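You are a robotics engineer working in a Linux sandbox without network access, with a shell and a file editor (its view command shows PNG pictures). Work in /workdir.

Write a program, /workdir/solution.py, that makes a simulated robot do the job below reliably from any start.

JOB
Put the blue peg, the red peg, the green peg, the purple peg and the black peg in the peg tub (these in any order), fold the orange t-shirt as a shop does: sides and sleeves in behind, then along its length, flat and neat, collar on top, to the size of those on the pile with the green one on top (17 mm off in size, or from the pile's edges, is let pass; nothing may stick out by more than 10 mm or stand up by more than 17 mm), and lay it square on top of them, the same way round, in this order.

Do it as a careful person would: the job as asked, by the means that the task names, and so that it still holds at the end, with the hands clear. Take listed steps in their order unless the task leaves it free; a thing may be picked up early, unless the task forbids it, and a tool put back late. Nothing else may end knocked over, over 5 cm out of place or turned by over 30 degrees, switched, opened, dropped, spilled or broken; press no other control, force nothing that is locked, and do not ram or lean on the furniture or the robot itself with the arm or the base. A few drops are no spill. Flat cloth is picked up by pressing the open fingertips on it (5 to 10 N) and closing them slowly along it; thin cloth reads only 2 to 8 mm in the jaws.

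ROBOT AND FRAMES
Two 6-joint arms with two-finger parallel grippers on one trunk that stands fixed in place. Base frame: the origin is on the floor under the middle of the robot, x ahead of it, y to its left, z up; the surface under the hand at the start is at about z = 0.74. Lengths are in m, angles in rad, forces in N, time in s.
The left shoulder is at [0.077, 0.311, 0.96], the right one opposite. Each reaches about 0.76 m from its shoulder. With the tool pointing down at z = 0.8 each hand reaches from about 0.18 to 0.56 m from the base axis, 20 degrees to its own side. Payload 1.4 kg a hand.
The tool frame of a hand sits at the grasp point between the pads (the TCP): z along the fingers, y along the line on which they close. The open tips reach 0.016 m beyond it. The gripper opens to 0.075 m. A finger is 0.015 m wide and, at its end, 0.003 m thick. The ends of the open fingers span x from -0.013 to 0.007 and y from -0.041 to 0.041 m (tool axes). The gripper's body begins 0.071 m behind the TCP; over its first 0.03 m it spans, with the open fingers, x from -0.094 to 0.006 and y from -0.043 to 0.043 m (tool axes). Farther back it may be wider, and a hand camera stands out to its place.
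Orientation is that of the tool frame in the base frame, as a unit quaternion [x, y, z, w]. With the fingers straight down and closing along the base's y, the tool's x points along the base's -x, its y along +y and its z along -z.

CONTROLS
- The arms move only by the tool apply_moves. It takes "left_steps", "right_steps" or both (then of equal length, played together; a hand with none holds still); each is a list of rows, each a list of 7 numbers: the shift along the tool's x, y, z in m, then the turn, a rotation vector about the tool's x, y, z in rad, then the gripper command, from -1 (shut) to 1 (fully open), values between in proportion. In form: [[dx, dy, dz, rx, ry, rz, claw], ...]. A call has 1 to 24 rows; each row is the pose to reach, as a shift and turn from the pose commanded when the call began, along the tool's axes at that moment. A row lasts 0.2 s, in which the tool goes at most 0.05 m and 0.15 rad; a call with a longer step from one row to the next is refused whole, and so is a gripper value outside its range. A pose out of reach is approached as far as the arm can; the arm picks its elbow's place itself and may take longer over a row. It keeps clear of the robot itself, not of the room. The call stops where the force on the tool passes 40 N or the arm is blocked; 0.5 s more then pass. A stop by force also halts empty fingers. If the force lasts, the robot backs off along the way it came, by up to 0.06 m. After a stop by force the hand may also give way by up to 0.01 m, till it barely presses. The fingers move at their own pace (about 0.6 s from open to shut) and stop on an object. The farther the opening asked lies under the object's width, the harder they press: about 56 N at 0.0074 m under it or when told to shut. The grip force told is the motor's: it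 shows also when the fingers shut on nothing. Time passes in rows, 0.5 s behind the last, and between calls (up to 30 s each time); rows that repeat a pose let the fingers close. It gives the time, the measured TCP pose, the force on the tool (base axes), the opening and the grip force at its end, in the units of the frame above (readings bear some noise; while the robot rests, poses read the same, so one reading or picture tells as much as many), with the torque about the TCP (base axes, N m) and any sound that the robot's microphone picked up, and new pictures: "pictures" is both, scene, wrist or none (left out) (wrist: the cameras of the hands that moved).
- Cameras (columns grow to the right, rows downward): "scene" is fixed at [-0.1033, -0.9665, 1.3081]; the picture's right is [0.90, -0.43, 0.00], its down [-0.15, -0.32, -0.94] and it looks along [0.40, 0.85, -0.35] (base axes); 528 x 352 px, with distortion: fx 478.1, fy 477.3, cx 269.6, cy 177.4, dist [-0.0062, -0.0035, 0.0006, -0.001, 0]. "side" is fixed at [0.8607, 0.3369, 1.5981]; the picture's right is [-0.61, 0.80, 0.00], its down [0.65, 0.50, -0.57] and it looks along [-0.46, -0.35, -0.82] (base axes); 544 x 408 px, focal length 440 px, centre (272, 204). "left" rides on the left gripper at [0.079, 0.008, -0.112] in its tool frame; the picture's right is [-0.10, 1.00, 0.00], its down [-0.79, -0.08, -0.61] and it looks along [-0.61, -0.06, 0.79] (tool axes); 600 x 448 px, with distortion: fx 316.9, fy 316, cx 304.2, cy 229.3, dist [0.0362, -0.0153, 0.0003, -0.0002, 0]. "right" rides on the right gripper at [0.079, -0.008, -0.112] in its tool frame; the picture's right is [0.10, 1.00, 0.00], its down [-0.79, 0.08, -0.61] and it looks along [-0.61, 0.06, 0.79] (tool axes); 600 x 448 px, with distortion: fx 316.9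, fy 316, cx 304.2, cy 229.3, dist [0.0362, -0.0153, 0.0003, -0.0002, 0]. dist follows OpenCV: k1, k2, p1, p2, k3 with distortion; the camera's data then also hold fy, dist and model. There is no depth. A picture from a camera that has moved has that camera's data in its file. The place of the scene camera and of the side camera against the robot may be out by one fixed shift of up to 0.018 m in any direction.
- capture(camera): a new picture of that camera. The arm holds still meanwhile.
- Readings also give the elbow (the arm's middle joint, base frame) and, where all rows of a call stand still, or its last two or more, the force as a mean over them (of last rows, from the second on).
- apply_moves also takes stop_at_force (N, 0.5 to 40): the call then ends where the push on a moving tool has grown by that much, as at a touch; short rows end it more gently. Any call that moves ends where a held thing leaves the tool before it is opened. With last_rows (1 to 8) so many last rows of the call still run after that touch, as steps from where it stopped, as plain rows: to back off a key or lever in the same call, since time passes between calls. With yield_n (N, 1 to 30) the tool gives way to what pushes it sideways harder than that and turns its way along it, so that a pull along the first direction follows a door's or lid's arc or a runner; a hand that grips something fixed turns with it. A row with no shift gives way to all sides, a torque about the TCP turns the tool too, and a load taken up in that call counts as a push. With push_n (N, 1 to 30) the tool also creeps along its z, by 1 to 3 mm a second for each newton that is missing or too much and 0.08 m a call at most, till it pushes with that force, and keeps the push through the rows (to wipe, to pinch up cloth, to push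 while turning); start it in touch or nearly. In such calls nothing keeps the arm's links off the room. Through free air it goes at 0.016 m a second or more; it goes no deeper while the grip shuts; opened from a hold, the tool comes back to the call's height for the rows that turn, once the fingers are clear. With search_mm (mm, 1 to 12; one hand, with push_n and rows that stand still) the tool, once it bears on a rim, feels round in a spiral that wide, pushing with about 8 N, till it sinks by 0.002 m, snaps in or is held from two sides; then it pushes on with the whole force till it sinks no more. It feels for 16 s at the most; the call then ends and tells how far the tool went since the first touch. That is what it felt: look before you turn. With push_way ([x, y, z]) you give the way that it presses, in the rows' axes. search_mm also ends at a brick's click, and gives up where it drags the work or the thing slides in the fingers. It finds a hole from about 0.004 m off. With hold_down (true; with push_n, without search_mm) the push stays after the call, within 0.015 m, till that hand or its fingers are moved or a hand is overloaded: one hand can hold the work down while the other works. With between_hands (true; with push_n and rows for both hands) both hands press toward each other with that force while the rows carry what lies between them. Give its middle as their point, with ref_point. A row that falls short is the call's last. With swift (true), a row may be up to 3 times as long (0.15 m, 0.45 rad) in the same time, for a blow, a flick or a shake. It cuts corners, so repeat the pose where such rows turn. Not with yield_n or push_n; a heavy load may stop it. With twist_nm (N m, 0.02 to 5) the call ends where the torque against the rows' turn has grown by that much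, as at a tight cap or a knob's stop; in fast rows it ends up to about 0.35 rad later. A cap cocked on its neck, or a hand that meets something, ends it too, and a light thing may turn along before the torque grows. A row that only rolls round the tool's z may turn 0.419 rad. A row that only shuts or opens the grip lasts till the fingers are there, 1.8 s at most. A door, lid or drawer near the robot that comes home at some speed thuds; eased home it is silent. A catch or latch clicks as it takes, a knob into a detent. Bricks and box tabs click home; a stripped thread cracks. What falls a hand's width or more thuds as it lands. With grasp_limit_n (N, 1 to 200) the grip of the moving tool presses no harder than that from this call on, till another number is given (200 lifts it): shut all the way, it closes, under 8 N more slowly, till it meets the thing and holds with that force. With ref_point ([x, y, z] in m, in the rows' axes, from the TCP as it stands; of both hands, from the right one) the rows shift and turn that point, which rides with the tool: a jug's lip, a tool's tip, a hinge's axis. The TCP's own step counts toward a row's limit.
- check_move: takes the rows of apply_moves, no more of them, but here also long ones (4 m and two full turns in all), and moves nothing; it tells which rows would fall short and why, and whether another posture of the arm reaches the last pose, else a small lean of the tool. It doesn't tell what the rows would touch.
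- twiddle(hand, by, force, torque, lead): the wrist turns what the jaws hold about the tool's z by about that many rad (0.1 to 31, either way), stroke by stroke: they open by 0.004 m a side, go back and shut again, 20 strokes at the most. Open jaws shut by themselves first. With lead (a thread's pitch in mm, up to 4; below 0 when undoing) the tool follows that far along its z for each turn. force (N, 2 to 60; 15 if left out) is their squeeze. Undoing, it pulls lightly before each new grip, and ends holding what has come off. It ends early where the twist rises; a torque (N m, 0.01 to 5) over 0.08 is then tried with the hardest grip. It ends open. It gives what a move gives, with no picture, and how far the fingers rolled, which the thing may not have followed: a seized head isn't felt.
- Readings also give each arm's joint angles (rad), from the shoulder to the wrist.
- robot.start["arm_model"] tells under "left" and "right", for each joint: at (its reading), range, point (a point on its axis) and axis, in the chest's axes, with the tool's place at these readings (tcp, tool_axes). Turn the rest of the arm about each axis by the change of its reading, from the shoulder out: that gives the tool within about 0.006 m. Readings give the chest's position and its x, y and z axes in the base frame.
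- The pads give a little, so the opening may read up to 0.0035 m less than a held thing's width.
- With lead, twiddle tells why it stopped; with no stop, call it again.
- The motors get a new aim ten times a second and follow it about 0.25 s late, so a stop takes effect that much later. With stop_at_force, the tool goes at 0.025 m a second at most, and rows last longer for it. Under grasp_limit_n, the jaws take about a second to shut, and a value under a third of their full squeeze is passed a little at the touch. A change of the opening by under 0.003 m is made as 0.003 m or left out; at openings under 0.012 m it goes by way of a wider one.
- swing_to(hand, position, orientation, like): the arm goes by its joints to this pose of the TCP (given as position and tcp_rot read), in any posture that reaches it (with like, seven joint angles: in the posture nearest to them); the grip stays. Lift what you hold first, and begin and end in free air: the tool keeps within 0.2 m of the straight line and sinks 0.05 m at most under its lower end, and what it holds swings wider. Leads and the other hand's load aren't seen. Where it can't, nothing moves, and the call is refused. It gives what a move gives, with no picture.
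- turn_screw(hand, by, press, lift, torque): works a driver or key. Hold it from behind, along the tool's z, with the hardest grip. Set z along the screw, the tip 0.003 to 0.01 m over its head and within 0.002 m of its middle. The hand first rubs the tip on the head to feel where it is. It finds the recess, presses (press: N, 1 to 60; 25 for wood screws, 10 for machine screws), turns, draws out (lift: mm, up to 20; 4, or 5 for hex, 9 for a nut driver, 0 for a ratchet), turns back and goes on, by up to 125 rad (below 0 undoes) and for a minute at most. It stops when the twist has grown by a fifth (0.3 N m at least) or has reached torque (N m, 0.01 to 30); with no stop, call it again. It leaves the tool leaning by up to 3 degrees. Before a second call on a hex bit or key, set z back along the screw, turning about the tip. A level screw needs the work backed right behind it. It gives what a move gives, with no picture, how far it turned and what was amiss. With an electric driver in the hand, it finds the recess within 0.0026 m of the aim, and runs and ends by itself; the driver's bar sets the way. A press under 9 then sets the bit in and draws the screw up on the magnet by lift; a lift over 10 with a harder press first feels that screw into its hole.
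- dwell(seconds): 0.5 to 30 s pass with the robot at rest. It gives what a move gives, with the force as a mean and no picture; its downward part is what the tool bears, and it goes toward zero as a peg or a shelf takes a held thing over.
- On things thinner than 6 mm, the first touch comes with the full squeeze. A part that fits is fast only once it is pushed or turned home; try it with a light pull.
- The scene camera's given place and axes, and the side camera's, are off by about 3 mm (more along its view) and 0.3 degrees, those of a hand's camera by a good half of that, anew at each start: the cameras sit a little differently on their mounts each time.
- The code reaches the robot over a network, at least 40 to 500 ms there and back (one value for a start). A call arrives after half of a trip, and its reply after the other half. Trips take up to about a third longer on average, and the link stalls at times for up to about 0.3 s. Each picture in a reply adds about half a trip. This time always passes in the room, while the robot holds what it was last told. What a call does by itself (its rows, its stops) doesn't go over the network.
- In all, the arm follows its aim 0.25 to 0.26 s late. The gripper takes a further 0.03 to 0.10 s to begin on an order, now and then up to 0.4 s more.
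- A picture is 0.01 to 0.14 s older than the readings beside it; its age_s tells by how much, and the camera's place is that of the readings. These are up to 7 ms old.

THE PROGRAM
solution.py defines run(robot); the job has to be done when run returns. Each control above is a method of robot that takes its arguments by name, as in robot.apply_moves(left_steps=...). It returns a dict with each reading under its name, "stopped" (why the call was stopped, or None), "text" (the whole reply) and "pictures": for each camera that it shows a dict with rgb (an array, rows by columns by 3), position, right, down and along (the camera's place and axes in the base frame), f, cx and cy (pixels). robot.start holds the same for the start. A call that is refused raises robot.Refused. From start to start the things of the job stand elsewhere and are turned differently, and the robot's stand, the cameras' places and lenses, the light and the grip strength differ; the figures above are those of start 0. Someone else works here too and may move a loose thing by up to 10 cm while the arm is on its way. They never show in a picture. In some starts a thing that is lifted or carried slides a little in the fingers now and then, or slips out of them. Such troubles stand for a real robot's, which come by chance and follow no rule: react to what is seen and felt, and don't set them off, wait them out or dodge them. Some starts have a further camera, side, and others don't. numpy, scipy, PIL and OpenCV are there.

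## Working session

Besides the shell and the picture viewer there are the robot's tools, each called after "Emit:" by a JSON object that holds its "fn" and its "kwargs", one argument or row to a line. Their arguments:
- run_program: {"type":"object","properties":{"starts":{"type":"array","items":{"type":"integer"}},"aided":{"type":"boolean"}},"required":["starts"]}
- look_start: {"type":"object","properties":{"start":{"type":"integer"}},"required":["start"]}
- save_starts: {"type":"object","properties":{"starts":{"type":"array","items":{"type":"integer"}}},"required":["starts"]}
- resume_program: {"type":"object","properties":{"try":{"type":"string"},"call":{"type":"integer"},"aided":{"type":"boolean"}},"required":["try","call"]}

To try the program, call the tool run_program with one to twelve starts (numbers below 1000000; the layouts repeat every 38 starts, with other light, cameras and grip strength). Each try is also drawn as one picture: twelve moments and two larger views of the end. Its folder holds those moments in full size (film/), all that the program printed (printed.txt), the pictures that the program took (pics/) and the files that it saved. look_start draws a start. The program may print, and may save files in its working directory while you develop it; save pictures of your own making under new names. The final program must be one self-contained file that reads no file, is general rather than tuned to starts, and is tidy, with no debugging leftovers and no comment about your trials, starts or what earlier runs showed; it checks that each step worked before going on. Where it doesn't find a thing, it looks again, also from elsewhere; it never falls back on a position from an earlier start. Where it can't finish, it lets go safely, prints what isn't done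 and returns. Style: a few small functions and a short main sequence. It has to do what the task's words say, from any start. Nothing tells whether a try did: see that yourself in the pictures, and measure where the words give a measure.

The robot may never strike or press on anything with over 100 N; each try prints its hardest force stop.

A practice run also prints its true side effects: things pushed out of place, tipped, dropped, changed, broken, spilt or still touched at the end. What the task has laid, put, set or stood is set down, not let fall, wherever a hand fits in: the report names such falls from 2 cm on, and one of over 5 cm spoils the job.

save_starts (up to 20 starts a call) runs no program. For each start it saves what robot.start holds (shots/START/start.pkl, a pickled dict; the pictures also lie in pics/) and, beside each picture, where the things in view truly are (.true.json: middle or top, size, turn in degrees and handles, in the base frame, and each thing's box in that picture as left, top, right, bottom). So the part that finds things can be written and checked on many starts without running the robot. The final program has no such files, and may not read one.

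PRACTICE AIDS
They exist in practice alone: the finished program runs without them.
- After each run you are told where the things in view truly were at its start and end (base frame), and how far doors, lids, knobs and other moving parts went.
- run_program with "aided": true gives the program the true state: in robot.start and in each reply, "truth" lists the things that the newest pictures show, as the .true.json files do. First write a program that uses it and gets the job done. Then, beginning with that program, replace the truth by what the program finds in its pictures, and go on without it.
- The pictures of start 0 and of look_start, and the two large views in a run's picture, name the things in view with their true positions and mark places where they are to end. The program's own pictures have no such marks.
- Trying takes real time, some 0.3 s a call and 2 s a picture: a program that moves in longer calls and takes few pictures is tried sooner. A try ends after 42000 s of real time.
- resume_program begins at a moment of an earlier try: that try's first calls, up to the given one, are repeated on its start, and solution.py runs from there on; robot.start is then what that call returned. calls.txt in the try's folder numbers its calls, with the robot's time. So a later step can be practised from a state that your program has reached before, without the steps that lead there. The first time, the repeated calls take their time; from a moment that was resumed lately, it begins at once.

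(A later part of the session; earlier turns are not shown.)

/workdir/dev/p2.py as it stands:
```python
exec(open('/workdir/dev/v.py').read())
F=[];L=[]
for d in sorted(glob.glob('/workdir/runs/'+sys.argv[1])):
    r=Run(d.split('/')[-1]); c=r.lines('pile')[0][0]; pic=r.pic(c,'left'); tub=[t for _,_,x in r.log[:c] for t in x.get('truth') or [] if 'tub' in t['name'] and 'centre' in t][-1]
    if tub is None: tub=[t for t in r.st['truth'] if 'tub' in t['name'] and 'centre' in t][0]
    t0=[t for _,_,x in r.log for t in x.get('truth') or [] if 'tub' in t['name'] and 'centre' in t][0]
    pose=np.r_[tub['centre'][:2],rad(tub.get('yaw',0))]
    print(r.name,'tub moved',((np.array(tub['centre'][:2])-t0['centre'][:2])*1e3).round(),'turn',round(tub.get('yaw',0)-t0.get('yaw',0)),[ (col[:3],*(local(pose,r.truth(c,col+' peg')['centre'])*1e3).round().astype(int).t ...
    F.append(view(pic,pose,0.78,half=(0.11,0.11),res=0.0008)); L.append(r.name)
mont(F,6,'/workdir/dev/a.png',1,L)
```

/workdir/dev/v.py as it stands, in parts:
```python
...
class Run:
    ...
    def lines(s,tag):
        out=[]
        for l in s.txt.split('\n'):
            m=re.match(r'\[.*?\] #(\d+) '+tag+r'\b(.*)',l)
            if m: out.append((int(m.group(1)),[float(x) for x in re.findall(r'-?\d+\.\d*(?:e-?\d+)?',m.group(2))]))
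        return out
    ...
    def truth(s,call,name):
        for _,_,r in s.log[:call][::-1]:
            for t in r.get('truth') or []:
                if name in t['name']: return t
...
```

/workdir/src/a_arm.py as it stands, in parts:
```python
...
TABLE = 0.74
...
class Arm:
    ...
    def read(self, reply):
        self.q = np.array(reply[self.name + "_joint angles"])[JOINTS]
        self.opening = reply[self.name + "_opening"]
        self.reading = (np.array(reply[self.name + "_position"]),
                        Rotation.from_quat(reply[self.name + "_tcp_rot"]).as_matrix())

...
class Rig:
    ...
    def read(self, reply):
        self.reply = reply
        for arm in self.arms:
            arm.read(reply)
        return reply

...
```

```bash
cd /workdir; python dev/p12.py '020*'; for s in 158 159 160 166 167 170 171 172 178 181 183 184; do echo == $s; sed -n '/strip/,/base/p' runs/020_start$s/dev.txt | grep -E "slide|shirt|grip|touch|shut|deeper|STOP" | cut -c14-130 | head -9; done; python dev/p2.py '020*'
```

```text
drag slide right 18 span kz ex ey ez F
   4 [ 0.42  0.39 -2.15  0.48 -0.68  8.4 ] sd [2.1 0.5 1.9 1.6] F 5.8 9.7
   14 [ 0.49  0.29 -1.76 -0.24  0.96  7.95] sd [3.1 0.8 3.7 2.5] F 1.4 12.1
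hemcorner right 24 span kz ex ey ez F
   4 [ 0.21  1.17 -4.95  1.1   2.   13.02] sd [2.8 1.1 2.4 5.4] F 4.6 19.7
   6 [ 0.25  0.97 -3.88  2.7  -0.55  9.15] sd [2.9 2.8 1.4 4. ] F 1.5 13.3
   8 [ 0.29  0.76 -2.5  -1.61 -0.4  10.64] sd [2.2 2.5 2.4 2. ] F 6.8 13.3
   6 [ 0.34  0.56 -1.23 -2.3   0.87  9.75] sd [1.2 1.7 3.3 3.5] F 3.5 13.8
sleeve right 25 span kz ex ey ez F
   25 [ 0.55  0.22 -2.06  0.05  0.85  8.06] sd [3.1 2.1 5.  3.5] F 1.6 14.1
hem right 17 span kz ex ey ez F
   15 [ 0.21  1.18 -9.83 -0.51  1.5  20.29] sd [4.8 3.6 2.2 7.6] F 7.9 34.2
   2 [ 0.25  0.88 -7.75  1.15  1.05 13.7 ] sd [0.3 0.6 1.2 3.3] F 10.4 17.0
hem left 17 span kz ex ey ez F
   17 [ 0.5   0.22 -0.58  0.27  3.78 10.49] sd [1.7 3.7 2.2 2.8] F 3.8 15.2
drag packet right 24 span kz ex ey ez F
   1 [ 0.25  0.93 -9.   -2.4  -3.6   5.4 ] sd [0. 0. 0. 0.] F 5.4 5.4
   1 [  0.32   0.61 -10.3    0.    -2.8    5.5 ] sd [0. 0. 0. 0.] F 5.5 5.5
   22 [ 0.35  0.52 -4.12 -0.99 -3.58  5.88] sd [2.5 1.2 3.6 1.4] F 4.0 8.8
drag pile right 12 span kz ex ey ez F
   1 [ 0.4   0.42  6.7  -5.5  -0.5   6.1 ] sd [0. 0. 0. 0.] F 6.1 6.1
   11 [ 0.53  0.24 -1.97  1.   -1.7   9.16] sd [2.4 1.3 5.2 3.8] F -0.1 14.1
fold right 12 span kz ex ey ez F
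   4 [ 0.41  0.37 -4.5  -1.92 -1.02  9.77] sd [4.7 2.7 4.4 0.9] F 8.8 10.8
   8 [ 0.43  0.33 -1.01 -0.47  4.29 10.22] sd [2.5 2.  3.5 2. ] F 7.3 13.0
fold left 12 span kz ex ey ez F
   12 [ 0.45  0.31 -2.62  0.36  3.44  9.75] sd [1.6 1.1 1.5 1.3] F 7.3 11.2
== 158
#188 slide [0.02 0.08 0.  ] edge 0.1656 room 0.1974 0.1186 far 0.0567 -0.0055
#194 touch err [-1.4  0.3  0.1] tilt 1 Fz 9.6 open 0.075 grip 0.0
#195 dragged [ 0.0022  0.0018 -0.0014] err [-3.6 -1.5  1.5] tilt 1 Fz 3.7 open 0.075 grip 0.0
#200 shirt [ 0.2597 -0.2141  0.0007] [ 0.0012 -0.0133  0.0188] top 0.769
#202 grip right [ 0.0108 -0.0732] offset [0.0048 0.0074 0.    ]
#204 grip left [0.0022 0.0676] offset [ 0.0077 -0.0086  0.    ]
#208 touch err [-7.8  4.   2.2] tilt 26 Fz 19.7 open 0.0338 grip 0.1
#209 touch err [-1.9  0.1  1.4] tilt 25 Fz 7.8 open 0.0338 grip 0.4
#211 shut err [-2.5  4.5  3. ] tilt 26 Fz 15.2 open 0.0036 grip 11.7
== 159
#170 slide [0.01 0.   0.  ] edge 0.2389 room 0.1741 0.1738 far -0.0092 -0.0092
#176 touch err [-3.8 -0.8  2.9] tilt 24 Fz 8.6 open 0.0746 grip 0.0
#177 dragged [-0.0044 -0.0031 -0.0009] err [0.6 2.3 3.8] tilt 25 Fz 5.6 open 0.0746 grip 0.1
#183 shirt [ 0.2545 -0.1893 -0.0075] [ 0.0006 -0.001   0.0063] top 0.770
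#185 grip right [ 0.0035 -0.0676] offset [0.0038 0.0039 0.    ]
#187 grip left [0.0012 0.0669] offset [-0.0016 -0.017   0.    ]
#192 touch err [-6.7 -0.1  1.8] tilt 25 Fz 17.7 open 0.0338 grip 0.0
#193 touch err [-0.1 -3.   6.4] tilt 26 Fz 10.6 open 0.0342 grip 0.1
#195 shut err [-2.   0.8  2.6] tilt 26 Fz 12.7 open 0.004 grip 16.2
== 160
#197 slide [0.02 0.01 0.  ] edge 0.2464 room 0.2139 0.2052 far 0.0044 -0.0029
#203 touch err [2.6 1.  1.3] tilt 1 Fz 9.1 open 0.075 grip 0.1
#204 dragged [-0.0003 -0.0001 -0.0007] err [2.9 1.2 2. ] tilt 5 Fz 5.4 open 0.075 grip 0.1
#209 shirt [ 0.2666 -0.1967  0.074 ] [ 0.0014 -0.0075  0.0109] top 0.767
#211 grip right [ 0.0021 -0.0671] offset [0.0051 0.0047 0.    ]
#213 grip left [-0.0004  0.0674] offset [ 0.0107 -0.0151  0.    ]
#217 touch err [-11.4   1.4   1. ] tilt 25 Fz 24.5 open 0.0343 grip 0.0
#218 touch err [ 0.1 -2.9  3.1] tilt 26 Fz 7.7 open 0.0347 grip 0.5
#220 shut err [-3.4  3.   2.4] tilt 26 Fz 18.5 open 0.005 grip 9.3
== 166
#180 slide [0. 0. 0.] edge 0.2316 room 0.1776 0.1776 far -0.0095 -0.0095
#186 shirt [ 0.248  -0.1957 -0.0058] [-0.0037 -0.0015  0.0016] top 0.770
#188 grip right [-0.0005 -0.055 ] offset [0.0006 0.0121 0.    ]
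#190 grip left [0.0086 0.06  ] offset [-0.002  -0.0168  0.    ]
STOPPED 195 stopped in row 4 (right hand): the force on the tool passed its limit at 44 N (the reading
#195 touch err [0. 0. 0.] tilt 22 Fz 10.3 open 0.0339 grip 0.1
#196 touch err [0. 0. 0.] tilt 24 Fz 3.8 open 0.0333 grip 0.1
STOPPED 198 stopped in row 3 (right hand): the force on the tool passed its limit at 51 N (the reading
#198 shut err [0. 0. 0.] tilt 23 Fz 10.7 open 0.0226 grip 0.1
== 167
#199 slide [0.   0.04 0.  ] edge 0.1672 room 0.1587 0.1986 far 0.0289 -0.0019
#205 touch err [-4.4 -0.1  0. ] tilt 1 Fz 9.7 open 0.0749 grip 0.1
#206 dragged [-0.0003  0.0071 -0.0006] err [-4.1 -7.2  0.6] tilt 1 Fz 5.1 open 0.0749 grip 0.1
#212 shirt [ 0.2456 -0.2252  0.0439] [ 0.0026 -0.0196  0.0328] top 0.771
#214 grip right [ 0.0182 -0.0696] offset [0.0077 0.0022 0.    ]
#216 grip left [0.0144 0.0545] offset [ 0.0054 -0.0147  0.    ]
#221 touch err [-10.5   2.    2.3] tilt 26 Fz 16.9 open 0.0342 grip 0.0
#222 touch err [-1.9  0.4  3.8] tilt 25 Fz 9.7 open 0.0342 grip 0.0
#224 shut err [-4.9  3.2  3.2] tilt 27 Fz 14.9 open 0.0029 grip 54.9
== 170
#207 slide [0.   0.08 0.  ] edge 0.2435 room 0.216 0.136 far 0.0587 -0.0022
#211 touch err [-3.4  0.3 -1.1] tilt 0 Fz 8.2 open 0.075 grip 0.1
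#212 dragged [-0.0006  0.0059 -0.0005] err [-2.8 -5.5 -0.6] tilt 1 Fz 3.9 open 0.075 grip 0.1
#217 shirt [ 0.2716 -0.2177 -0.0166] [ 0.0071 -0.0245  0.0469] top 0.769
#219 grip right [ 0.0077 -0.067 ] offset [ 0.0098 -0.0043  0.    ]
#221 grip left [0.0021 0.0605] offset [ 0.0141 -0.009   0.    ]
#226 touch err [-8.1  0.6 -0.1] tilt 25 Fz 10.4 open 0.0345 grip 0.0
#227 touch err [-2.5  0.9  1.2] tilt 26 Fz 9.3 open 0.0342 grip 0.1
#229 shut err [-5.1  1.4  0.5] tilt 26 Fz 7.3 open 0.0027 grip 50.2
== 171
#208 slide [0.   0.13 0.  ] edge 0.246 room 0.1825 0.0529 far 0.0987 -0.0019
#214 touch err [2.3 1.2 5.8] tilt 1 Fz 9.0 open 0.075 grip 0.1
#215 dragged [ 0.0001  0.0049 -0.0033] err [ 2.2 -3.7  9.1] tilt 1 Fz 6.4 open 0.0747 grip 0.1
#220 shirt [ 0.2793 -0.2057  0.2465] [ 0.0003 -0.0145 -0.0063] top 0.770
#222 grip right [ 0.0235 -0.0672] offset [-0.0012  0.0063  0.    ]
#224 grip left [0.0156 0.0656] offset [ 0.006  -0.0147  0.    ]
#229 touch err [-7.4  1.7  2.2] tilt 26 Fz 17.0 open 0.0336 grip 0.0
#230 touch err [-2.1 -3.8  6.3] tilt 26 Fz 8.9 open 0.0336 grip 0.3
#232 shut err [-7.3  2.   3.5] tilt 27 Fz 12.8 open 0.0051 grip 8.4
== 172
#170 slide [0.02 0.01 0.  ] edge 0.2351 room 0.2128 0.2021 far 0.0018 -0.0057
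#175 touch err [-1.2 -0.3  3. ] tilt 0 Fz 6.9 open 0.0749 grip 0.2
#176 dragged [ 0.0009  0.0015 -0.0017] err [-2.2 -1.8  4.7] tilt 4 Fz 6.6 open 0.075 grip 0.0
#182 shirt [ 0.2555 -0.2012  0.0449] [-0.0038 -0.0051 -0.0031] top 0.762
#184 grip right [ 0.003  -0.0673] offset [0.0056 0.0058 0.    ]
#186 grip left [0.0006 0.0683] offset [ 0.0058 -0.0107  0.    ]
#191 touch err [-7.7  0.5  2.1] tilt 25 Fz 25.0 open 0.0334 grip 0.1
#192 touch err [ 1.2 -2.3  2.6] tilt 26 Fz 8.9 open 0.0344 grip 0.0
#194 shut err [-1.6  2.5  3.3] tilt 26 Fz 15.4 open 0.0029 grip 57.5
== 178
#209 slide [0.02 0.09 0.  ] edge 0.1922 room 0.2143 0.1237 far 0.0674 -0.0031
#213 touch err [-3.7  0.5 -3.9] tilt 0 Fz 5.8 open 0.0749 grip 0.3
#214 dragged [ 0.0038  0.0017 -0.0009] err [-7.5 -1.2 -3. ] tilt 1 Fz 3.9 open 0.0749 grip 0.2
#219 shirt [ 0.2622 -0.2206  0.0074] [ 0.0024 -0.0165  0.0469] top 0.767
#221 grip right [ 0.0084 -0.0688] offset [0.0059 0.001  0.    ]
#223 grip left [-0.0005  0.0643] offset [ 0.0161 -0.0154  0.    ]
#228 touch err [-14.2   2.9  -2.1] tilt 26 Fz 12.2 open 0.0342 grip 0.0
#229 touch err [ 1.  -0.7  2.5] tilt 26 Fz 13.2 open 0.0346 grip 0.0
#231 shut err [-9.6  3.2 -1.8] tilt 26 Fz 9.2 open 0.002 grip 58.5
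== 181
#159 slide [0. 0. 0.] edge 0.2425 room 0.1875 0.1875 far -0.0011 -0.0011
#163 shirt [ 0.2574 -0.1938 -0.0428] [ 0.0031  0.0015 -0.0047] top 0.778
#165 grip right [ 0.0015 -0.0533] offset [0.0151 0.0029 0.    ]
#167 grip left [0.0032 0.0548] offset [-0.0109 -0.01    0.    ]
#172 touch err [-12.8  -6.6   1.5] tilt 23 Fz 28.0 open 0.0337 grip 0.1
#173 touch err [-2.   8.2  4.4] tilt 24 Fz 12.0 open 0.034 grip 0.0
STOPPED 175 stopped in row 2 (right hand): the force on the tool passed its limit at 44 N (the reading
#175 shut err [0. 0. 0.] tilt 23 Fz 8.1 open 0.0241 grip 0.2
#176 shut err [0. 0. 0.] tilt 24 Fz 3.1 open 0.0234 grip 1.0
== 183
#158 slide [0.01 0.09 0.  ] edge 0.2409 room 0.2031 0.1129 far 0.0688 -0.0004
#162 touch err [0.9 1.2 1.1] tilt 0 Fz 8.5 open 0.0751 grip 0.0
#163 dragged [-0.0005  0.0024 -0.0009] err [ 1.4 -1.2  2. ] tilt 0 Fz 6.3 open 0.0751 grip 0.2
#169 shirt [ 0.2599 -0.2117 -0.0425] [ 0.0036 -0.0139  0.0078] top 0.771
#171 grip right [ 0.0023 -0.0528] offset [0.0028 0.0011 0.    ]
#173 grip left [0.0327 0.0682] offset [ 0.0088 -0.007   0.    ]
#178 touch err [-13.2   2.1   1.4] tilt 27 Fz 17.0 open 0.034 grip 0.0
#179 touch err [-0.4 -2.1  3.1] tilt 26 Fz 8.8 open 0.0343 grip 0.5
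#181 shut err [-20.    3.2  -0.4] tilt 28 Fz 9.0 open 0.002 grip 6.4
== 184
#184 slide [0.02 0.   0.  ] edge 0.2383 room 0.1958 0.1946 far -0.0094 -0.0094
#190 touch err [-0.9  0.   2.9] tilt 20 Fz 11.4 open 0.0745 grip 0.2
#191 dragged [ 0.0031 -0.0029 -0.0014] err [-4.   2.9  4.3] tilt 24 Fz 9.0 open 0.0748 grip 0.1
#196 shirt [ 0.2493 -0.1918  0.0745] [-0.0023 -0.0038  0.0234] top 0.769
#198 grip right [ 0.0028 -0.0643] offset [0.0073 0.0055 0.    ]
#200 grip left [0.006  0.0656] offset [-0.0026 -0.0147  0.    ]
#205 touch err [-3.7 -0.5  1.3] tilt 25 Fz 15.3 open 0.0338 grip 0.0
#206 touch err [-1.6  2.5  4.4] tilt 26 Fz 12.9 open 0.0344 grip 0.6
#208 shut err [ 0.5 -0.3  2. ] tilt 25 Fz 11.8 open 0.0044 grip 6.5
020_158 tub moved [0. 0.] turn 0 [('blu', 3, 4, 44), ('red', 14, 15, 28), ('gre', -15, -6, 28), ('pur', -19, 1, 12), ('bla', 12, 9, 12)]
020_159 tub moved [ 2. -1.] turn 0 [('blu', 0, 6, 44), ('red', -10, -10, 28), ('gre', -15, 10, 12), ('pur', 24, 5, 12), ('bla', 2, 23, 28)]
020_160 tub moved [0. 0.] turn 0 [('blu', -13, 9, 12), ('red', 24, 19, 28), ('gre', 6, 20, 44), ('pur', -10, 19, 28), ('bla', 22, 2, 12)]
020_166 tub moved [0. 0.] turn 0 [('blu', 3, 12, 25), ('red', 36, -8, 15), ('gre', -27, 20, 34), ('pur', 16, 1, 12), ('bla', -20, 12, 15)]
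020_167 tub moved [0. 0.] turn 0 [('blu', -13, 6, 28), ('red', 20, 6, 28), ('gre', -19, 13, 12), ('pur', 15, 8, 12), ('bla', 3, 3, 44)]
020_170 tub moved [ 3. -2.] turn 0 [('blu', 3, 2, 31), ('red', 44, 1, 15), ('gre', -36, 1, 15), ('pur', 9, 5, 12), ('bla', -11, 3, 15)]
020_171 tub moved [0. 0.] turn 0 [('blu', -33, 5, 15), ('red', -7, -4, 15), ('gre', -2, -9, 34), ('pur', 39, 1, 12), ('bla', 13, 3, 15)]
020_172 tub moved [0. 0.] turn 0 [('blu', -2, 13, 44), ('red', 15, 12, 12), ('gre', -13, 3, 28), ('pur', -13, 12, 12), ('bla', 16, 7, 28)]
020_178 tub moved [0. 0.] turn 0 [('blu', -1, 0, 44), ('red', 18, 2, 12), ('gre', -6, 0, 28), ('pur', -16, -3, 12), ('bla', 19, -7, 28)]
020_181 tub moved [-4.  4.] turn 2 [('blu', 21, -1, 28), ('red', -1, 6, 44), ('gre', -6, -4, 28), ('pur', 21, -5, 12), ('bla', -15, -15, 12)]
020_183 tub moved [0. 0.] turn 0 [('blu', -15, 8, 33), ('red', 15, 4, 28), ('gre', 2, 2, 47), ('pur', -17, 13, 15), ('bla', 12, 12, 12)]
020_184 tub moved [0. 0.] turn 0 [('blu', 6, -5, 40), ('red', 25, 12, 28), ('gre', -11, 2, 28), ('pur', -14, 2, 12), ('bla', 18, 8, 12)]
```

View /workdir/dev/a.png

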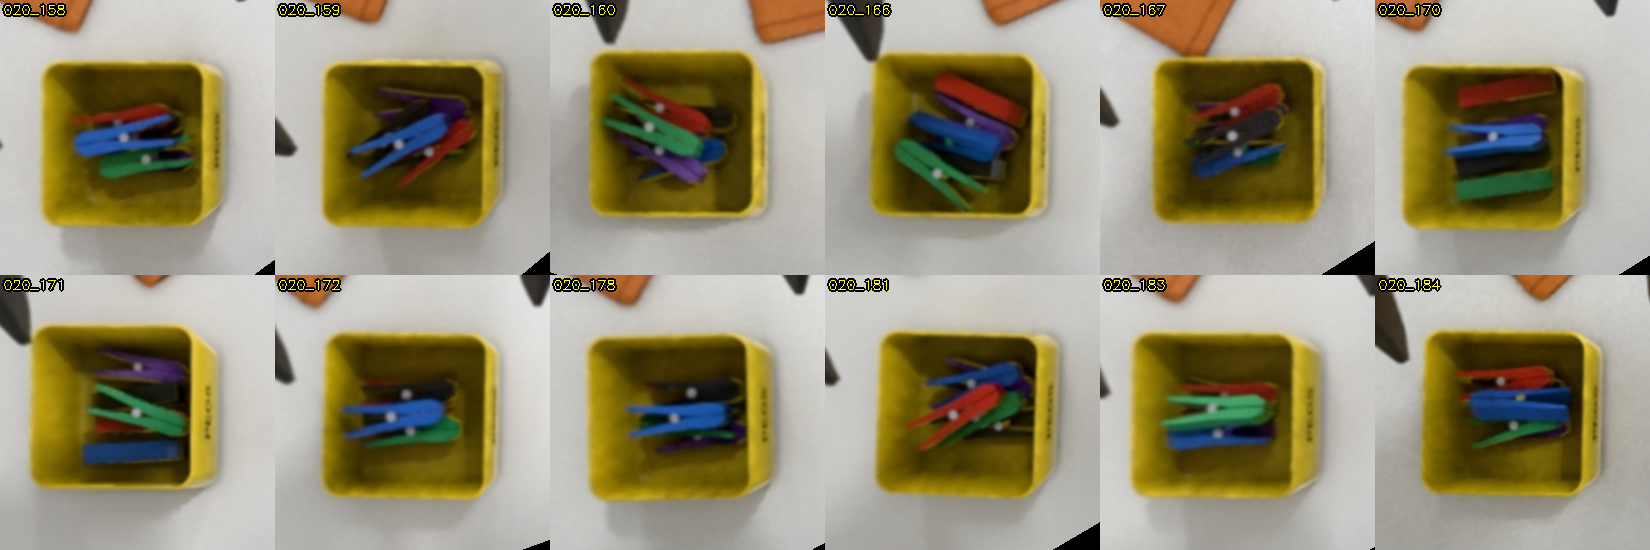

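```bash
cd /workdir; cat > dev/q2.py <<'E'
exec(open('/workdir/dev/v.py').read())
for name in sys.argv[1:]:
    r=Run(name); end=r.lines('pile')[0][0]; print(r.name); prev=None
    D={c:v for c,v in r.lines('down') if c<end}; a=r.arms['left']
    for i,(n,kw,x) in enumerate(r.log[:end]):
        if i+1 in D or i in D or i-1 in D:
            T={t['name'].split()[0][:3]:t for t in x.get('truth') or [] if ' peg' in t['name'] and 'tub' not in t['name']}
            print(' ',i+1,n,D.get(i+1,''),'open',x.get('left_opening'),{k:int((t['centre'][2]-TABLE)*1e3) for k,t in T.items()},x.get('text','').split('sound')[-1][:50] if 'sound' in x.get('text','') else '')
E
python dev/q2.py 020_start166 020_start170 020_start181; grep -h -i -E "fell|fall" runs/020_start166/*.txt | head
```

```text
020_166
  44 apply_moves [0.5836, 0.1684, 0.749, 2.9, 0.3, 6.6, 1.4, 0.0203, 58.7] open 0.0203 {'blu': 8, 'red': 8, 'gre': 8, 'pur': 18, 'bla': 8} 
  45 apply_moves  open 0.0293 {'blu': 8, 'red': 8, 'gre': 8, 'pur': 12, 'bla': 8} 
  46 apply_moves  open 0.0751 {'blu': 8, 'red': 8, 'gre': 8, 'pur': 12, 'bla': 8} 
  58 apply_moves [0.5858, 0.1974, 0.749, -0.3, -1.3, 12.7, 3.0, 0.02, 58.0] open 0.02 {'blu': 8, 'red': 8, 'gre': 8, 'pur': 12, 'bla': 28} 
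  59 apply_moves  open 0.029 {'blu': 8, 'red': 8, 'gre': 8, 'pur': 12, 'bla': 15} 
  60 apply_moves  open 0.0751 {'blu': 8, 'red': 8, 'gre': 8, 'pur': 12, 'bla': 15} 
  73 apply_moves [0.5843, 0.1686, 0.764, -1.9, 0.9, 5.6, 2.0, 0.0203, 57.8] open 0.0203 {'blu': 8, 'red': 35, 'gre': 8, 'pur': 12, 'bla': 15} 
  74 apply_moves  open 0.0293 {'blu': 8, 'red': 28, 'gre': 8, 'pur': 12, 'bla': 15} 
  75 apply_moves  open 0.0748 {'blu': 8, 'red': 28, 'gre': 8, 'pur': 12, 'bla': 15} 
  91 apply_moves [0.5906, 0.2006, 0.7706, 4.2, -0.9, 6.1, 2.2, 0.0212, 58.7] open 0.0212 {'blu': 8, 'red': 28, 'gre': 40, 'pur': 12, 'bla': 15} 
  92 apply_moves  open 0.0302 {'blu': 8, 'red': 28, 'gre': 34, 'pur': 12, 'bla': 15} 
  93 apply_moves  open 0.0748 {'blu': 8, 'red': 28, 'gre': 34, 'pur': 12, 'bla': 15} 
  103 apply_moves [0.5872, 0.182, 0.792, -0.2, -1.2, 3.4, 2.0, 0.0203, 57.9] open 0.0203 {'blu': 64, 'red': 28, 'gre': 34, 'pur': 12, 'bla': 15} 
  104 apply_moves  open 0.0293 {'blu': 25, 'red': 15, 'gre': 34, 'pur': 12, 'bla': 15} 
  105 apply_moves  open 0.0748 {'blu': 25, 'red': 15, 'gre': 34, 'pur': 12, 'bla': 15} 
020_170
  49 apply_moves [0.6132, 0.0894, 0.749, 10.1, -4.9, 22.7, 1.9, 0.0207, 49.7] open 0.0207 {'blu': 8, 'red': 8, 'gre': 8, 'pur': 40, 'bla': 8} 
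  50 apply_moves  open 0.0207 {'blu': 8, 'red': 8, 'gre': 8, 'pur': 115, 'bla': 8} 
  51 apply_moves  open 0.0207 {'blu': 8, 'red': 8, 'gre': 8, 'pur': 160, 'bla': 8} 
  57 apply_moves [0.6236, 0.0937, 0.749, -0.5, 0.4, 1.1, 0.7, 0.0207, 50.2] open 0.0207 {'blu': 8, 'red': 8, 'gre': 8, 'pur': 18, 'bla': 8} 
  58 apply_moves  open 0.0297 {'blu': 8, 'red': 8, 'gre': 8, 'pur': 12, 'bla': 8} 
  59 apply_moves  open 0.075 {'blu': 8, 'red': 8, 'gre': 8, 'pur': 12, 'bla': 8} 
  75 apply_moves [0.6278, 0.1125, 0.749, -0.6, -0.6, 9.1, 8.2, 0.0207, 50.0] open 0.0207 {'blu': 8, 'red': 8, 'gre': 28, 'pur': 12, 'bla': 8} 
  76 apply_moves  open 0.0297 {'blu': 8, 'red': 8, 'gre': 15, 'pur': 12, 'bla': 8} 
  77 apply_moves  open 0.0747 {'blu': 8, 'red': 8, 'gre': 15, 'pur': 12, 'bla': 8} 
  104 apply_moves [0.6147, 0.0865, 0.7706, 6.3, -4.0, 17.2, 1.2, 0.0207, 50.6] open 0.0207 {'blu': 8, 'red': 55, 'gre': 15, 'pur': 12, 'bla': 8} 
  105 apply_moves  open 0.0297 {'blu': 8, 'red': 15, 'gre': 15, 'pur': 12, 'bla': 8} 
  106 apply_moves  open 0.075 {'blu': 8, 'red': 15, 'gre': 15, 'pur': 12, 'bla': 8} 
  125 apply_moves [0.6294, 0.1131, 0.764, 2.4, -1.5, 13.6, 1.3, 0.0204, 50.0] open 0.0204 {'blu': 8, 'red': 15, 'gre': 15, 'pur': 12, 'bla': 41} 
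  126 apply_moves  open 0.0294 {'blu': 8, 'red': 15, 'gre': 15, 'pur': 12, 'bla': 33} 
  127 apply_moves  open 0.075 {'blu': 8, 'red': 15, 'gre': 15, 'pur': 12, 'bla': 33} 
  149 apply_moves [0.6254, 0.0984, 0.779, 1.6, -3.0, 0.0, 1.6, 0.0204, 49.5] open 0.0204 {'blu': 48, 'red': 15, 'gre': 15, 'pur': 12, 'bla': 33} 
  150 apply_moves  open 0.0294 {'blu': 31, 'red': 15, 'gre': 15, 'pur': 12, 'bla': 15} 
  151 apply_moves  open 0.075 {'blu': 31, 'red': 15, 'gre': 15, 'pur': 12, 'bla': 15} 
020_181
  45 apply_moves [0.6029, 0.1676, 0.749, -3.0, 0.2, -2.4, 1.1, 0.0201, 60.1] open 0.0201 {'blu': 8, 'red': 8, 'gre': 8, 'pur': 13, 'bla': 8} 
  46 apply_moves  open 0.029 {'blu': 8, 'red': 8, 'gre': 8, 'pur': 12, 'bla': 8} 
  47 apply_moves  open 0.0749 {'blu': 8, 'red': 8, 'gre': 8, 'pur': 12, 'bla': 8} 
  58 apply_moves [0.6193, 0.2041, 0.749, -3.2, 1.5, -2.8, 2.2, 0.0205, 60.0] open 0.0205 {'blu': 8, 'red': 8, 'gre': 8, 'pur': 12, 'bla': 14} 
  59 apply_moves  open 0.0297 {'blu': 8, 'red': 8, 'gre': 8, 'pur': 12, 'bla': 12} 
  60 apply_moves  open 0.0749 {'blu': 8, 'red': 8, 'gre': 8, 'pur': 12, 'bla': 12} 
  74 apply_moves [0.6075, 0.1674, 0.777, -7.0, 0.6, -6.1, 1.9, 0.0205, 60.0] open 0.0205 {'blu': 38, 'red': 8, 'gre': 8, 'pur': 12, 'bla': 12} 
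  75 apply_moves  open 0.0294 {'blu': 28, 'red': 8, 'gre': 8, 'pur': 12, 'bla': 12} 
  76 apply_moves  open 0.0746 {'blu': 28, 'red': 8, 'gre': 8, 'pur': 12, 'bla': 12} 
  88 apply_moves [0.6141, 0.1964, 0.777, -3.6, 0.5, -2.4, 1.9, 0.0205, 60.3] open 0.0205 {'blu': 28, 'red': 8, 'gre': 47, 'pur': 12, 'bla': 12} 
  89 apply_moves  open 0.0294 {'blu': 28, 'red': 8, 'gre': 28, 'pur': 12, 'bla': 12} 
  90 apply_moves  open 0.0749 {'blu': 28, 'red': 8, 'gre': 28, 'pur': 12, 'bla': 12} 
  101 apply_moves [0.6126, 0.1871, 0.798, 1.8, -0.2, -0.6, 1.4, 0.0208, 60.2] open 0.0208 {'blu': 28, 'red': 69, 'gre': 28, 'pur': 12, 'bla': 12} 
  102 apply_moves  open 0.03 {'blu': 28, 'red': 44, 'gre': 28, 'pur': 12, 'bla': 12} 
  103 apply_moves  open 0.0742 {'blu': 28, 'red': 44, 'gre': 28, 'pur': 12, 'bla': 12} 
```

```bash
cd /workdir; python - <<'E'
exec(open('/workdir/dev/v.py').read())
r=Run('020_start166'); c=r.lines('LAID')[0][0]
for n in('orange','green','cream'): print(r.truth(c,n+' t-shirt'))
E
cat dev/p6.py dev/p11.py dev/fit.py dev/v3.py; ls runs/020_start166 | grep -v jpg
```

```text
{'name': 'orange t-shirt', 'centre': [0.394, -0.238, 0.798], 'corners': [[0.311, -0.321, 0.794], [0.51, -0.321, 0.786], [0.496, -0.153, 0.783], [0.293, -0.182, 0.8]], 'top_z': 0.82, 'own_corners': [[0.467, -0.215, 0.792], [0.485, -0.26, 0.789], [0.441, -0.17, 0.798], [0.448, -0.298, 0.797]], 'lies_open': 0.24, 'neck': [0.507, -0.232, 0.779]}
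{'name': 'folded green t-shirt', 'centre': [0.392, -0.241, 0.771], 'size': [0.189, 0.229, 0.021], 'yaw': -88.0, 'tilt': 0, 'foot_top_z': [0.761, 0.782]}
{'name': 'folded cream t-shirt', 'centre': [0.391, -0.238, 0.75], 'size': [0.189, 0.229, 0.021], 'yaw': -90.0, 'tilt': 0, 'foot_top_z': [0.738, 0.762]}
exec(open('/workdir/dev/v.py').read())
for d in sorted(glob.glob('/workdir/runs/'+sys.argv[1])):
    r=Run(d.split('/')[-1])
    if not r.lines('LAID'): continue
    c,l=r.lines('LAID')[0]; o=r.truth(c,'orange'); g=r.truth(c,'green t'); cr=r.truth(c,'cream')
    pose=np.r_[g['centre'][:2],rad(g['yaw']+90)]
    C=(local(pose,o['corners'])*1e3).round().astype(int)
    print(r.name,'ctr',(local(pose,o['centre'])*1e3).round(),'corners',C.tolist(),'z',[round((k[2]-0.782)*1e3) for k in o['corners']],'neck',(local(pose,o['neck'])*1e3).round(),'own',(local(pose,o['own_corners'])*1e3).round().astype(int).tolist(),'cream',(local(pose,cr['centre'])*1e3).round(),'seen',(np.array(l[:2])*1e3).round())
print(o,g)
exec(open('/workdir/dev/v.py').read())
A=[];N=[]
for d in sorted(glob.glob('/workdir/runs/'+sys.argv[1])):
    r=Run(d.split('/')[-1])
    if not r.lines('LAID') or r.name in sys.argv[2:]: continue
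    c,l=r.lines('LAID')[0]; pc=r.lines('probe')[-1][0]; dn=[k for k,v in r.lines('down') if pc<k<c][-1]
    kc,pk=[(k,v) for k,v in r.lines('packet') if pc<k<c-8][-1]; o0=r.truth(kc,'orange'); pile=np.array([v for k,v in r.lines('pile') if k<c][-1][:3])
    g0=r.truth(dn,'green t'); P=np.r_[g0['centre'][:2],rad(g0['yaw']+90)]; o=r.truth(dn,'orange')
    def st(o,P):
        C=local(P,o['corners']); f=C[C[:,0].argsort()[:2]].mean(0); own=local(P,o['own_corners'])
        return np.array([local(P,o['neck'])-f,own[:2].mean(0)-f,own[2:].mean(0)-f,f,local(P,o['centre'])])*1e3
    a,b=st(o0,pk[:3]),st(o,P); a[:,1]*=-1
    g=[v for k,v in r.lines('grip (?:right|left)') if pc<k<c][-2:]
    sh=[v for k,v in r.lines('shut') if pc<k<c][-2:]; to=[v for k,v in r.lines('touch') if pc<k<c][-2:]
    pr={h:r.lines('probe '+h)[-1][1] for h in('right','left')}
    def q(k,h): return np.array([x for _,_,x in r.log[:k] if 'left_opening' in x][-1][h+'_joint angles'])[JOINTS]
    ks=[k for k,v in r.lines('shut') if pc<k<c][-2]; kt=[k for k,v in r.lines('touch') if pc<k<c][-2]
    S,T=([local(pk[:3],r.arms[h].corrected(q(k,h))[0])*1e3 for h in('right','left')] for k in(ks,kt)); E=[local(pile,r.arms[h].corrected(q(dn,h))[0])*1e3 for h in('right','left')]
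    A.append([*(b-a)[:3,1],*(b-a)[:3,0],b[0,0]+b[3,0],b[3,0],b[3,1],b[4,0],b[4,1],T[1][0]-T[0][0],S[1][0]-S[0][0],E[0][0]-E[1][0],(pr['right'][0]-pr['left'][0])*1e3,(g[0][2]-g[1][2])*1e3,(sh[0][0]+sh[1][0])/2,(g[0][2]+g[1][2])*500,(pr['right'][0]+pr['left'][0])*500,(E[0][0]+E[1][0])/2,(E[0][1]+E[1][1])/2,(pr['right'][1]+pr['left'][1])*500,pk[3]*1e3,a[0,0],(sh[0][2]-sh[1][2])]); N.append(r.name)
A=np.array(A); T='neckv hemv slvv necku hemu slvu NECK FOLD foldv ctru ctrv touch pick lay probe hover shutc hovc probc layc layv probv len n0 dz'.split()
print('        ',' '.join(t.rjust(5) for t in T))
for n,a in zip(N,A): print(n.ljust(8),' '.join('%5.0f'%x for x in a))
print('mean    ',' '.join('%5.1f'%x for x in A.mean(0))); print('sd      ',' '.join('%5.1f'%x for x in A.std(0)))
pickle.dump((A,T,N),open('/tmp/A11.pkl','wb'))
import pickle,numpy as np,sys,itertools
A,T,N=pickle.load(open('/tmp/A11.pkl','rb'))
def fit(y,k):
    Y=A[:,T.index(y)]; X=np.c_[np.ones(len(A)),A[:,[T.index(x) for x in k]]]; w=np.linalg.lstsq(X,Y,rcond=None)[0]; H=X@np.linalg.pinv(X); e=(Y-X@w)/(1-H.diagonal())
    return np.sqrt((e**2).mean()),k,w.round(2)
for y in sys.argv[2:]:
    V=sys.argv[1].split(',')
    R=sorted((fit(y,k) for n in range(0,5) for k in itertools.combinations(V,n)),key=lambda r:r[0])
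    print(y,'sd %.1f'%A[:,T.index(y)].std())
    for r in R[:4]: print('   %.1f'%r[0],r[1],r[2])
exec(open('/workdir/dev/v.py').read())
F=[];L=[]
for d in sorted(glob.glob('/workdir/runs/'+sys.argv[1])):
    r=Run(d.split('/')[-1]); laid=r.lines('LAID')
    if not laid: continue
    pile=[v for c,v in r.lines('pile') if c<laid[0][0]][-1][:3]
    F+=[view(r.pic(laid[0][0]),pile,0.797,box=(0.229,0.189),res=0.0008,half=(0.145,0.125))]; L+=[r.name+' %.3f'%r.truth(laid[0][0],'orange')['top_z']]
mont(F,5,'/workdir/dev/a.png',1,L)
calls.txt
dev.txt
film
film.png
laid.pkl
log.pkl
near.pkl
packet.pkl
pics
printed.txt
solution.py
strip.pkl
```

```bash
cd /workdir; python dev/p6.py '020*' | cut -c1-260; python dev/p11.py '020*' 020_171; python dev/p11.py '019*' | tail -2; python dev/v3.py '020*'; for s in 158 159 160 166 167 170 171 172 178 181 183 184; do echo $s $(grep -E "strip \[" runs/020_start$s/dev.txt | tail -1 | cut -c19-) $(grep "right edge" runs/020_start$s/dev.txt | cut -c19-) $(grep -m1 " packet " runs/020_start$s/dev.txt | sed 's/.*\] \(\[[^]]*\]\) fit.*/\1/'); done
```

```text
020_158 ctr [-8.  2.] corners [[-100, -87], [108, -73], [99, 92], [-115, 71]] z [19, 20, 18, 16] neck [103.  14.] own [[60, 37], [98, -54], [35, 66], [37, -59]] cream [0. 4.] seen [-2.  3.]
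020_159 ctr [ 1. -8.] corners [[-93, -88], [105, -96], [102, 88], [-99, 76]] z [17, 17, 5, 19] neck [110.   0.] own [[92, 8], [101, -56], [47, 54], [42, -73]] cream [-1.  3.] seen [ 4. -6.]
020_160 ctr [ 1. -3.] corners [[-83, -92], [113, -83], [106, 94], [-103, 66]] z [18, 5, 7, 21] neck [116.  15.] own [[74, 21], [99, -47], [46, 60], [43, -67]] cream [-1.  3.] seen [6. 1.]
020_166 ctr [2. 3.] corners [[-84, -77], [115, -84], [107, 84], [-97, 62]] z [12, 4, 1, 18] neck [115.   5.] own [[76, 23], [92, -22], [51, 69], [54, -59]] cream [-1.  3.] seen [3. 5.]
020_167 ctr [ 7. -3.] corners [[-98, -89], [112, -86], [129, 81], [-81, 73]] z [11, -1, 17, 15] neck [118. -15.] own [[116, 48], [88, -60], [22, 57], [80, -46]] cream [0. 5.] seen [10.  2.]
020_170 ctr [-7. -4.] corners [[-104, -78], [90, -99], [109, 69], [-99, 80]] z [19, 13, 7, 15] neck [105. -11.] own [[92, 38], [84, -38], [28, 56], [22, -77]] cream [-1.  3.] seen [0. 2.]
020_171 ctr [-14.   9.] corners [[-69, -95], [130, -18], [94, 103], [-114, 79]] z [20, 0, -15, 13] neck [115.  36.] own [[59, 67], [85, -58], [-33, 83], [17, -38]] cream [-2.  3.] seen [3. 8.]
020_172 ctr [-5. -7.] corners [[-103, -82], [96, -98], [102, 79], [-105, 69]] z [29, 17, 14, 16] neck [107. -10.] own [[90, 12], [95, -58], [37, 51], [35, -72]] cream [1. 4.] seen [-0. -5.]
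020_178 ctr [-6. -4.] corners [[-105, -60], [88, -101], [104, 77], [-101, 74]] z [26, 7, 11, 16] neck [101. -21.] own [[104, 43], [82, -47], [36, 59], [42, -75]] cream [1. 6.] seen [ 2. -3.]
020_181 ctr [-2.  0.] corners [[-100, -76], [105, -79], [103, 88], [-101, 68]] z [18, 23, 12, 20] neck [105.   8.] own [[101, 30], [81, -31], [31, 60], [42, -64]] cream [-1.  3.] seen [1. 3.]
020_183 ctr [-5. -3.] corners [[-100, -79], [100, -98], [107, 80], [-103, 78]] z [26, -2, 6, 19] neck [113. -10.] own [[86, 37], [88, -44], [52, 63], [40, -68]] cream [1. 7.] seen [ 1. -3.]
020_184 ctr [ 6. -8.] corners [[106, -101], [124, 66], [-87, 78], [-101, -84]] z [-4, 5, 14, 19] neck [121. -14.] own [[100, 21], [95, -52], [53, 58], [45, -77]] cream [-1.  3.] seen [-79.  -1.]
{'name': 'orange t-shirt', 'centre': [0.391, -0.248, 0.794], 'corners': [[0.494, -0.337, 0.778], [0.507, -0.17, 0.787], [0.295, -0.165, 0.796], [0.287, -0.327, 0.801]], 'top_z': 0.814, 'own_corners': [[0.484, -0.216, 0.788], [0.482, -0.289, 0.786], [0.436, -0.
         neckv  hemv  slvv necku  hemu  slvu  NECK  FOLD foldv  ctru  ctrv touch  pick   lay probe hover shutc  hovc probc  layc  layv probv   len    n0    dz
020_158     16    -0     6   -22   -45     5   102   -81    -6    -6     2    -5    -7     1    -5    -1    11    -2     2   -76    -2     2   226   205     2
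020_159     11   -10     3   -15   -35     5   113   -74    -8     4    -9     5     3    -3    -1    11    10   -12     1   -73   -10    -5   223   203    -3
020_160     19     5     8    -8   -46    12   115   -74    -8     2    -2    -2     2    -6    -9     1    13    -5     6   -71    -6    -3   220   198     1
020_166      0    12    -3   -19   -47    -0   113   -66    -5     4     2     1     0    -3     0     5    10   -11     2   -64    -0     2   228   198     4
020_167     -0    29    21    -7   -21    25   118   -72    -7     9    -3    -3    -3   -11   -11     1    12    -9     9   -65    -7    -6   234   197    -0
020_170    -12     6    -2   -15   -29    -6   104   -85     0    -6    -5    -9    -8    -3   -12    -2     6    -2     7   -70    -7    -3   225   204    -4
020_172     -3    -9    -3   -10   -30     7   107   -81    -4    -3    -7    -0    -3     3    -3     9    11   -10     0   -74    -8    -4   226   197     1
020_178    -14    17     6   -25   -43    -4   101   -74     2    -4    -5   -14   -18    -8   -22   -14     7    -4     7   -63   -10    -7   220   200    -8
020_181      5    19     4   -23   -46    -9   105   -71    -3     0     0     3     3    16    16    20     3   -13    -7   -77   -13    -5   222   199    -8
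020_183     -5     4    -3   -12   -33     6   113   -83    -2    -4    -4    -2    -5    -7   -11     1     9    -3     5   -72    -7    -5   228   208     0
020_184    -11    -5    -6   -14   -29     4   122   -70    -2     8    -9     9     7    -2     4    13    11    -5     2   -73    -9    -4   220   205     1
mean       0.4   6.1   2.9 -15.6 -36.8   4.2 110.1 -75.5  -3.9   0.3  -3.5  -1.7  -2.6  -2.2  -5.0   3.9   9.3  -6.9   3.0 -70.7  -7.1  -3.5 224.7 201.1  -1.3
sd        10.6  11.7   7.3   5.8   8.7   8.9   6.7   5.7   3.2   5.0   3.8   6.1   6.6   6.8   9.6   8.4   2.8   3.9   4.2   4.4   3.4   2.8   4.0   3.6   3.9
mean      -7.7  -3.7  -1.6 -12.2 -30.1   6.2 109.2 -79.0  -3.4  -0.9  -4.2  -3.0  -4.4  -2.4  -4.7   2.0  11.4  -5.9   3.7 -73.7  -9.5  -4.3 226.8 200.4  -2.4
sd        14.7   6.6   7.5   6.5   5.2   6.9   7.3   4.3   3.9   5.4   3.2   7.7   9.8   3.0   5.2   4.6   3.1   2.9   3.6   3.8   3.0   2.0   5.1   6.2   2.4
158 strip [0.102 0.0927 0.0815 0.0794 0.0819] [0.0831 0.0884 0.0905 0.086 0.0808] length [0.0018 0.4456] right edge off [ 0.0082 -0.0042] [0.2207 0.1861]
159 strip [0.0936 0.0899 0.086 0.0813 0.0792] [0.0847 0.0869 0.0874 0.0868 0.0855] length [0.0013 0.4463] right edge off [0.0081 0.0005] [0.2168 0.181 ]
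160 strip [0.0838 0.0831 0.083 0.0783 0.0784] [0.0942 0.0942 0.09 0.0882 0.0855] length [-0.0002 0.4486] right edge off [-0.0008 -0.005 ] [0.2179 0.1788]
166 strip [0.0727 0.0745 0.0743 0.073 0.072 ] [0.0925 0.0914 0.088 0.0879 0.0964] length [0.0014 0.4433] right edge off [-0.0152 -0.0054] [0.2191 0.1684]
167 strip [0.0883 0.0858 0.0737 0.0728 0.0756] [0.0735 0.095 0.1 0.0948 0.0872] length [0.0124 0.4499] right edge off [ 0.0057 -0.0097] [0.2252 0.1795]
170 strip [0.095 0.0878 0.082 0.0811 0.0849] [0.0758 0.084 0.0874 0.0805 0.079 ] length [0.002 0.4465] right edge off [ 0.0071 -0.0071] [0.2219 0.1755]
171 strip [0.0842 0.0952 0.0931 0.0885 0.0809] [0.0861 0.0944 0.0999 0.0888 0.0753] length [0.0159 0.467 ] right edge off [0.0012 0.0068] [0.2362 0.1909]
172 strip [0.0858 0.0865 0.0856 0.0819 0.0808] [0.0929 0.0934 0.086 0.0846 0.0826] length [0.0009 0.4487] right edge off [ 0.0012 -0.0011] [0.2208 0.1798]
178 strip [0.0861 0.0837 0.0798 0.0779 0.082 ] [0.0859 0.0883 0.0884 0.0869 0.0841] length [0.003 0.4473] right edge off [ 0.0008 -0.0088] [0.2214 0.1771]
181 strip [0.0715 0.073 0.0723 0.0712 0.0726] [0.0807 0.0846 0.0876 0.0913 0.0934] length [0.0049 0.4463] right edge off [-0.0129 -0.0118] [0.2171 0.1716]
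183 strip [0.0911 0.0896 0.0815 0.0802 0.0825] [0.0731 0.0792 0.0819 0.0843 0.0866] length [0.0028 0.4468] right edge off [0.0066 0.0006] [0.2247 0.1732]
184 strip [0.0889 0.0897 0.0879 0.0835 0.0815] [0.0837 0.0828 0.084 0.0826 0.0846] length [0.0029 0.4502] right edge off [0.0071 0.0006] [0.223 0.1747]
```

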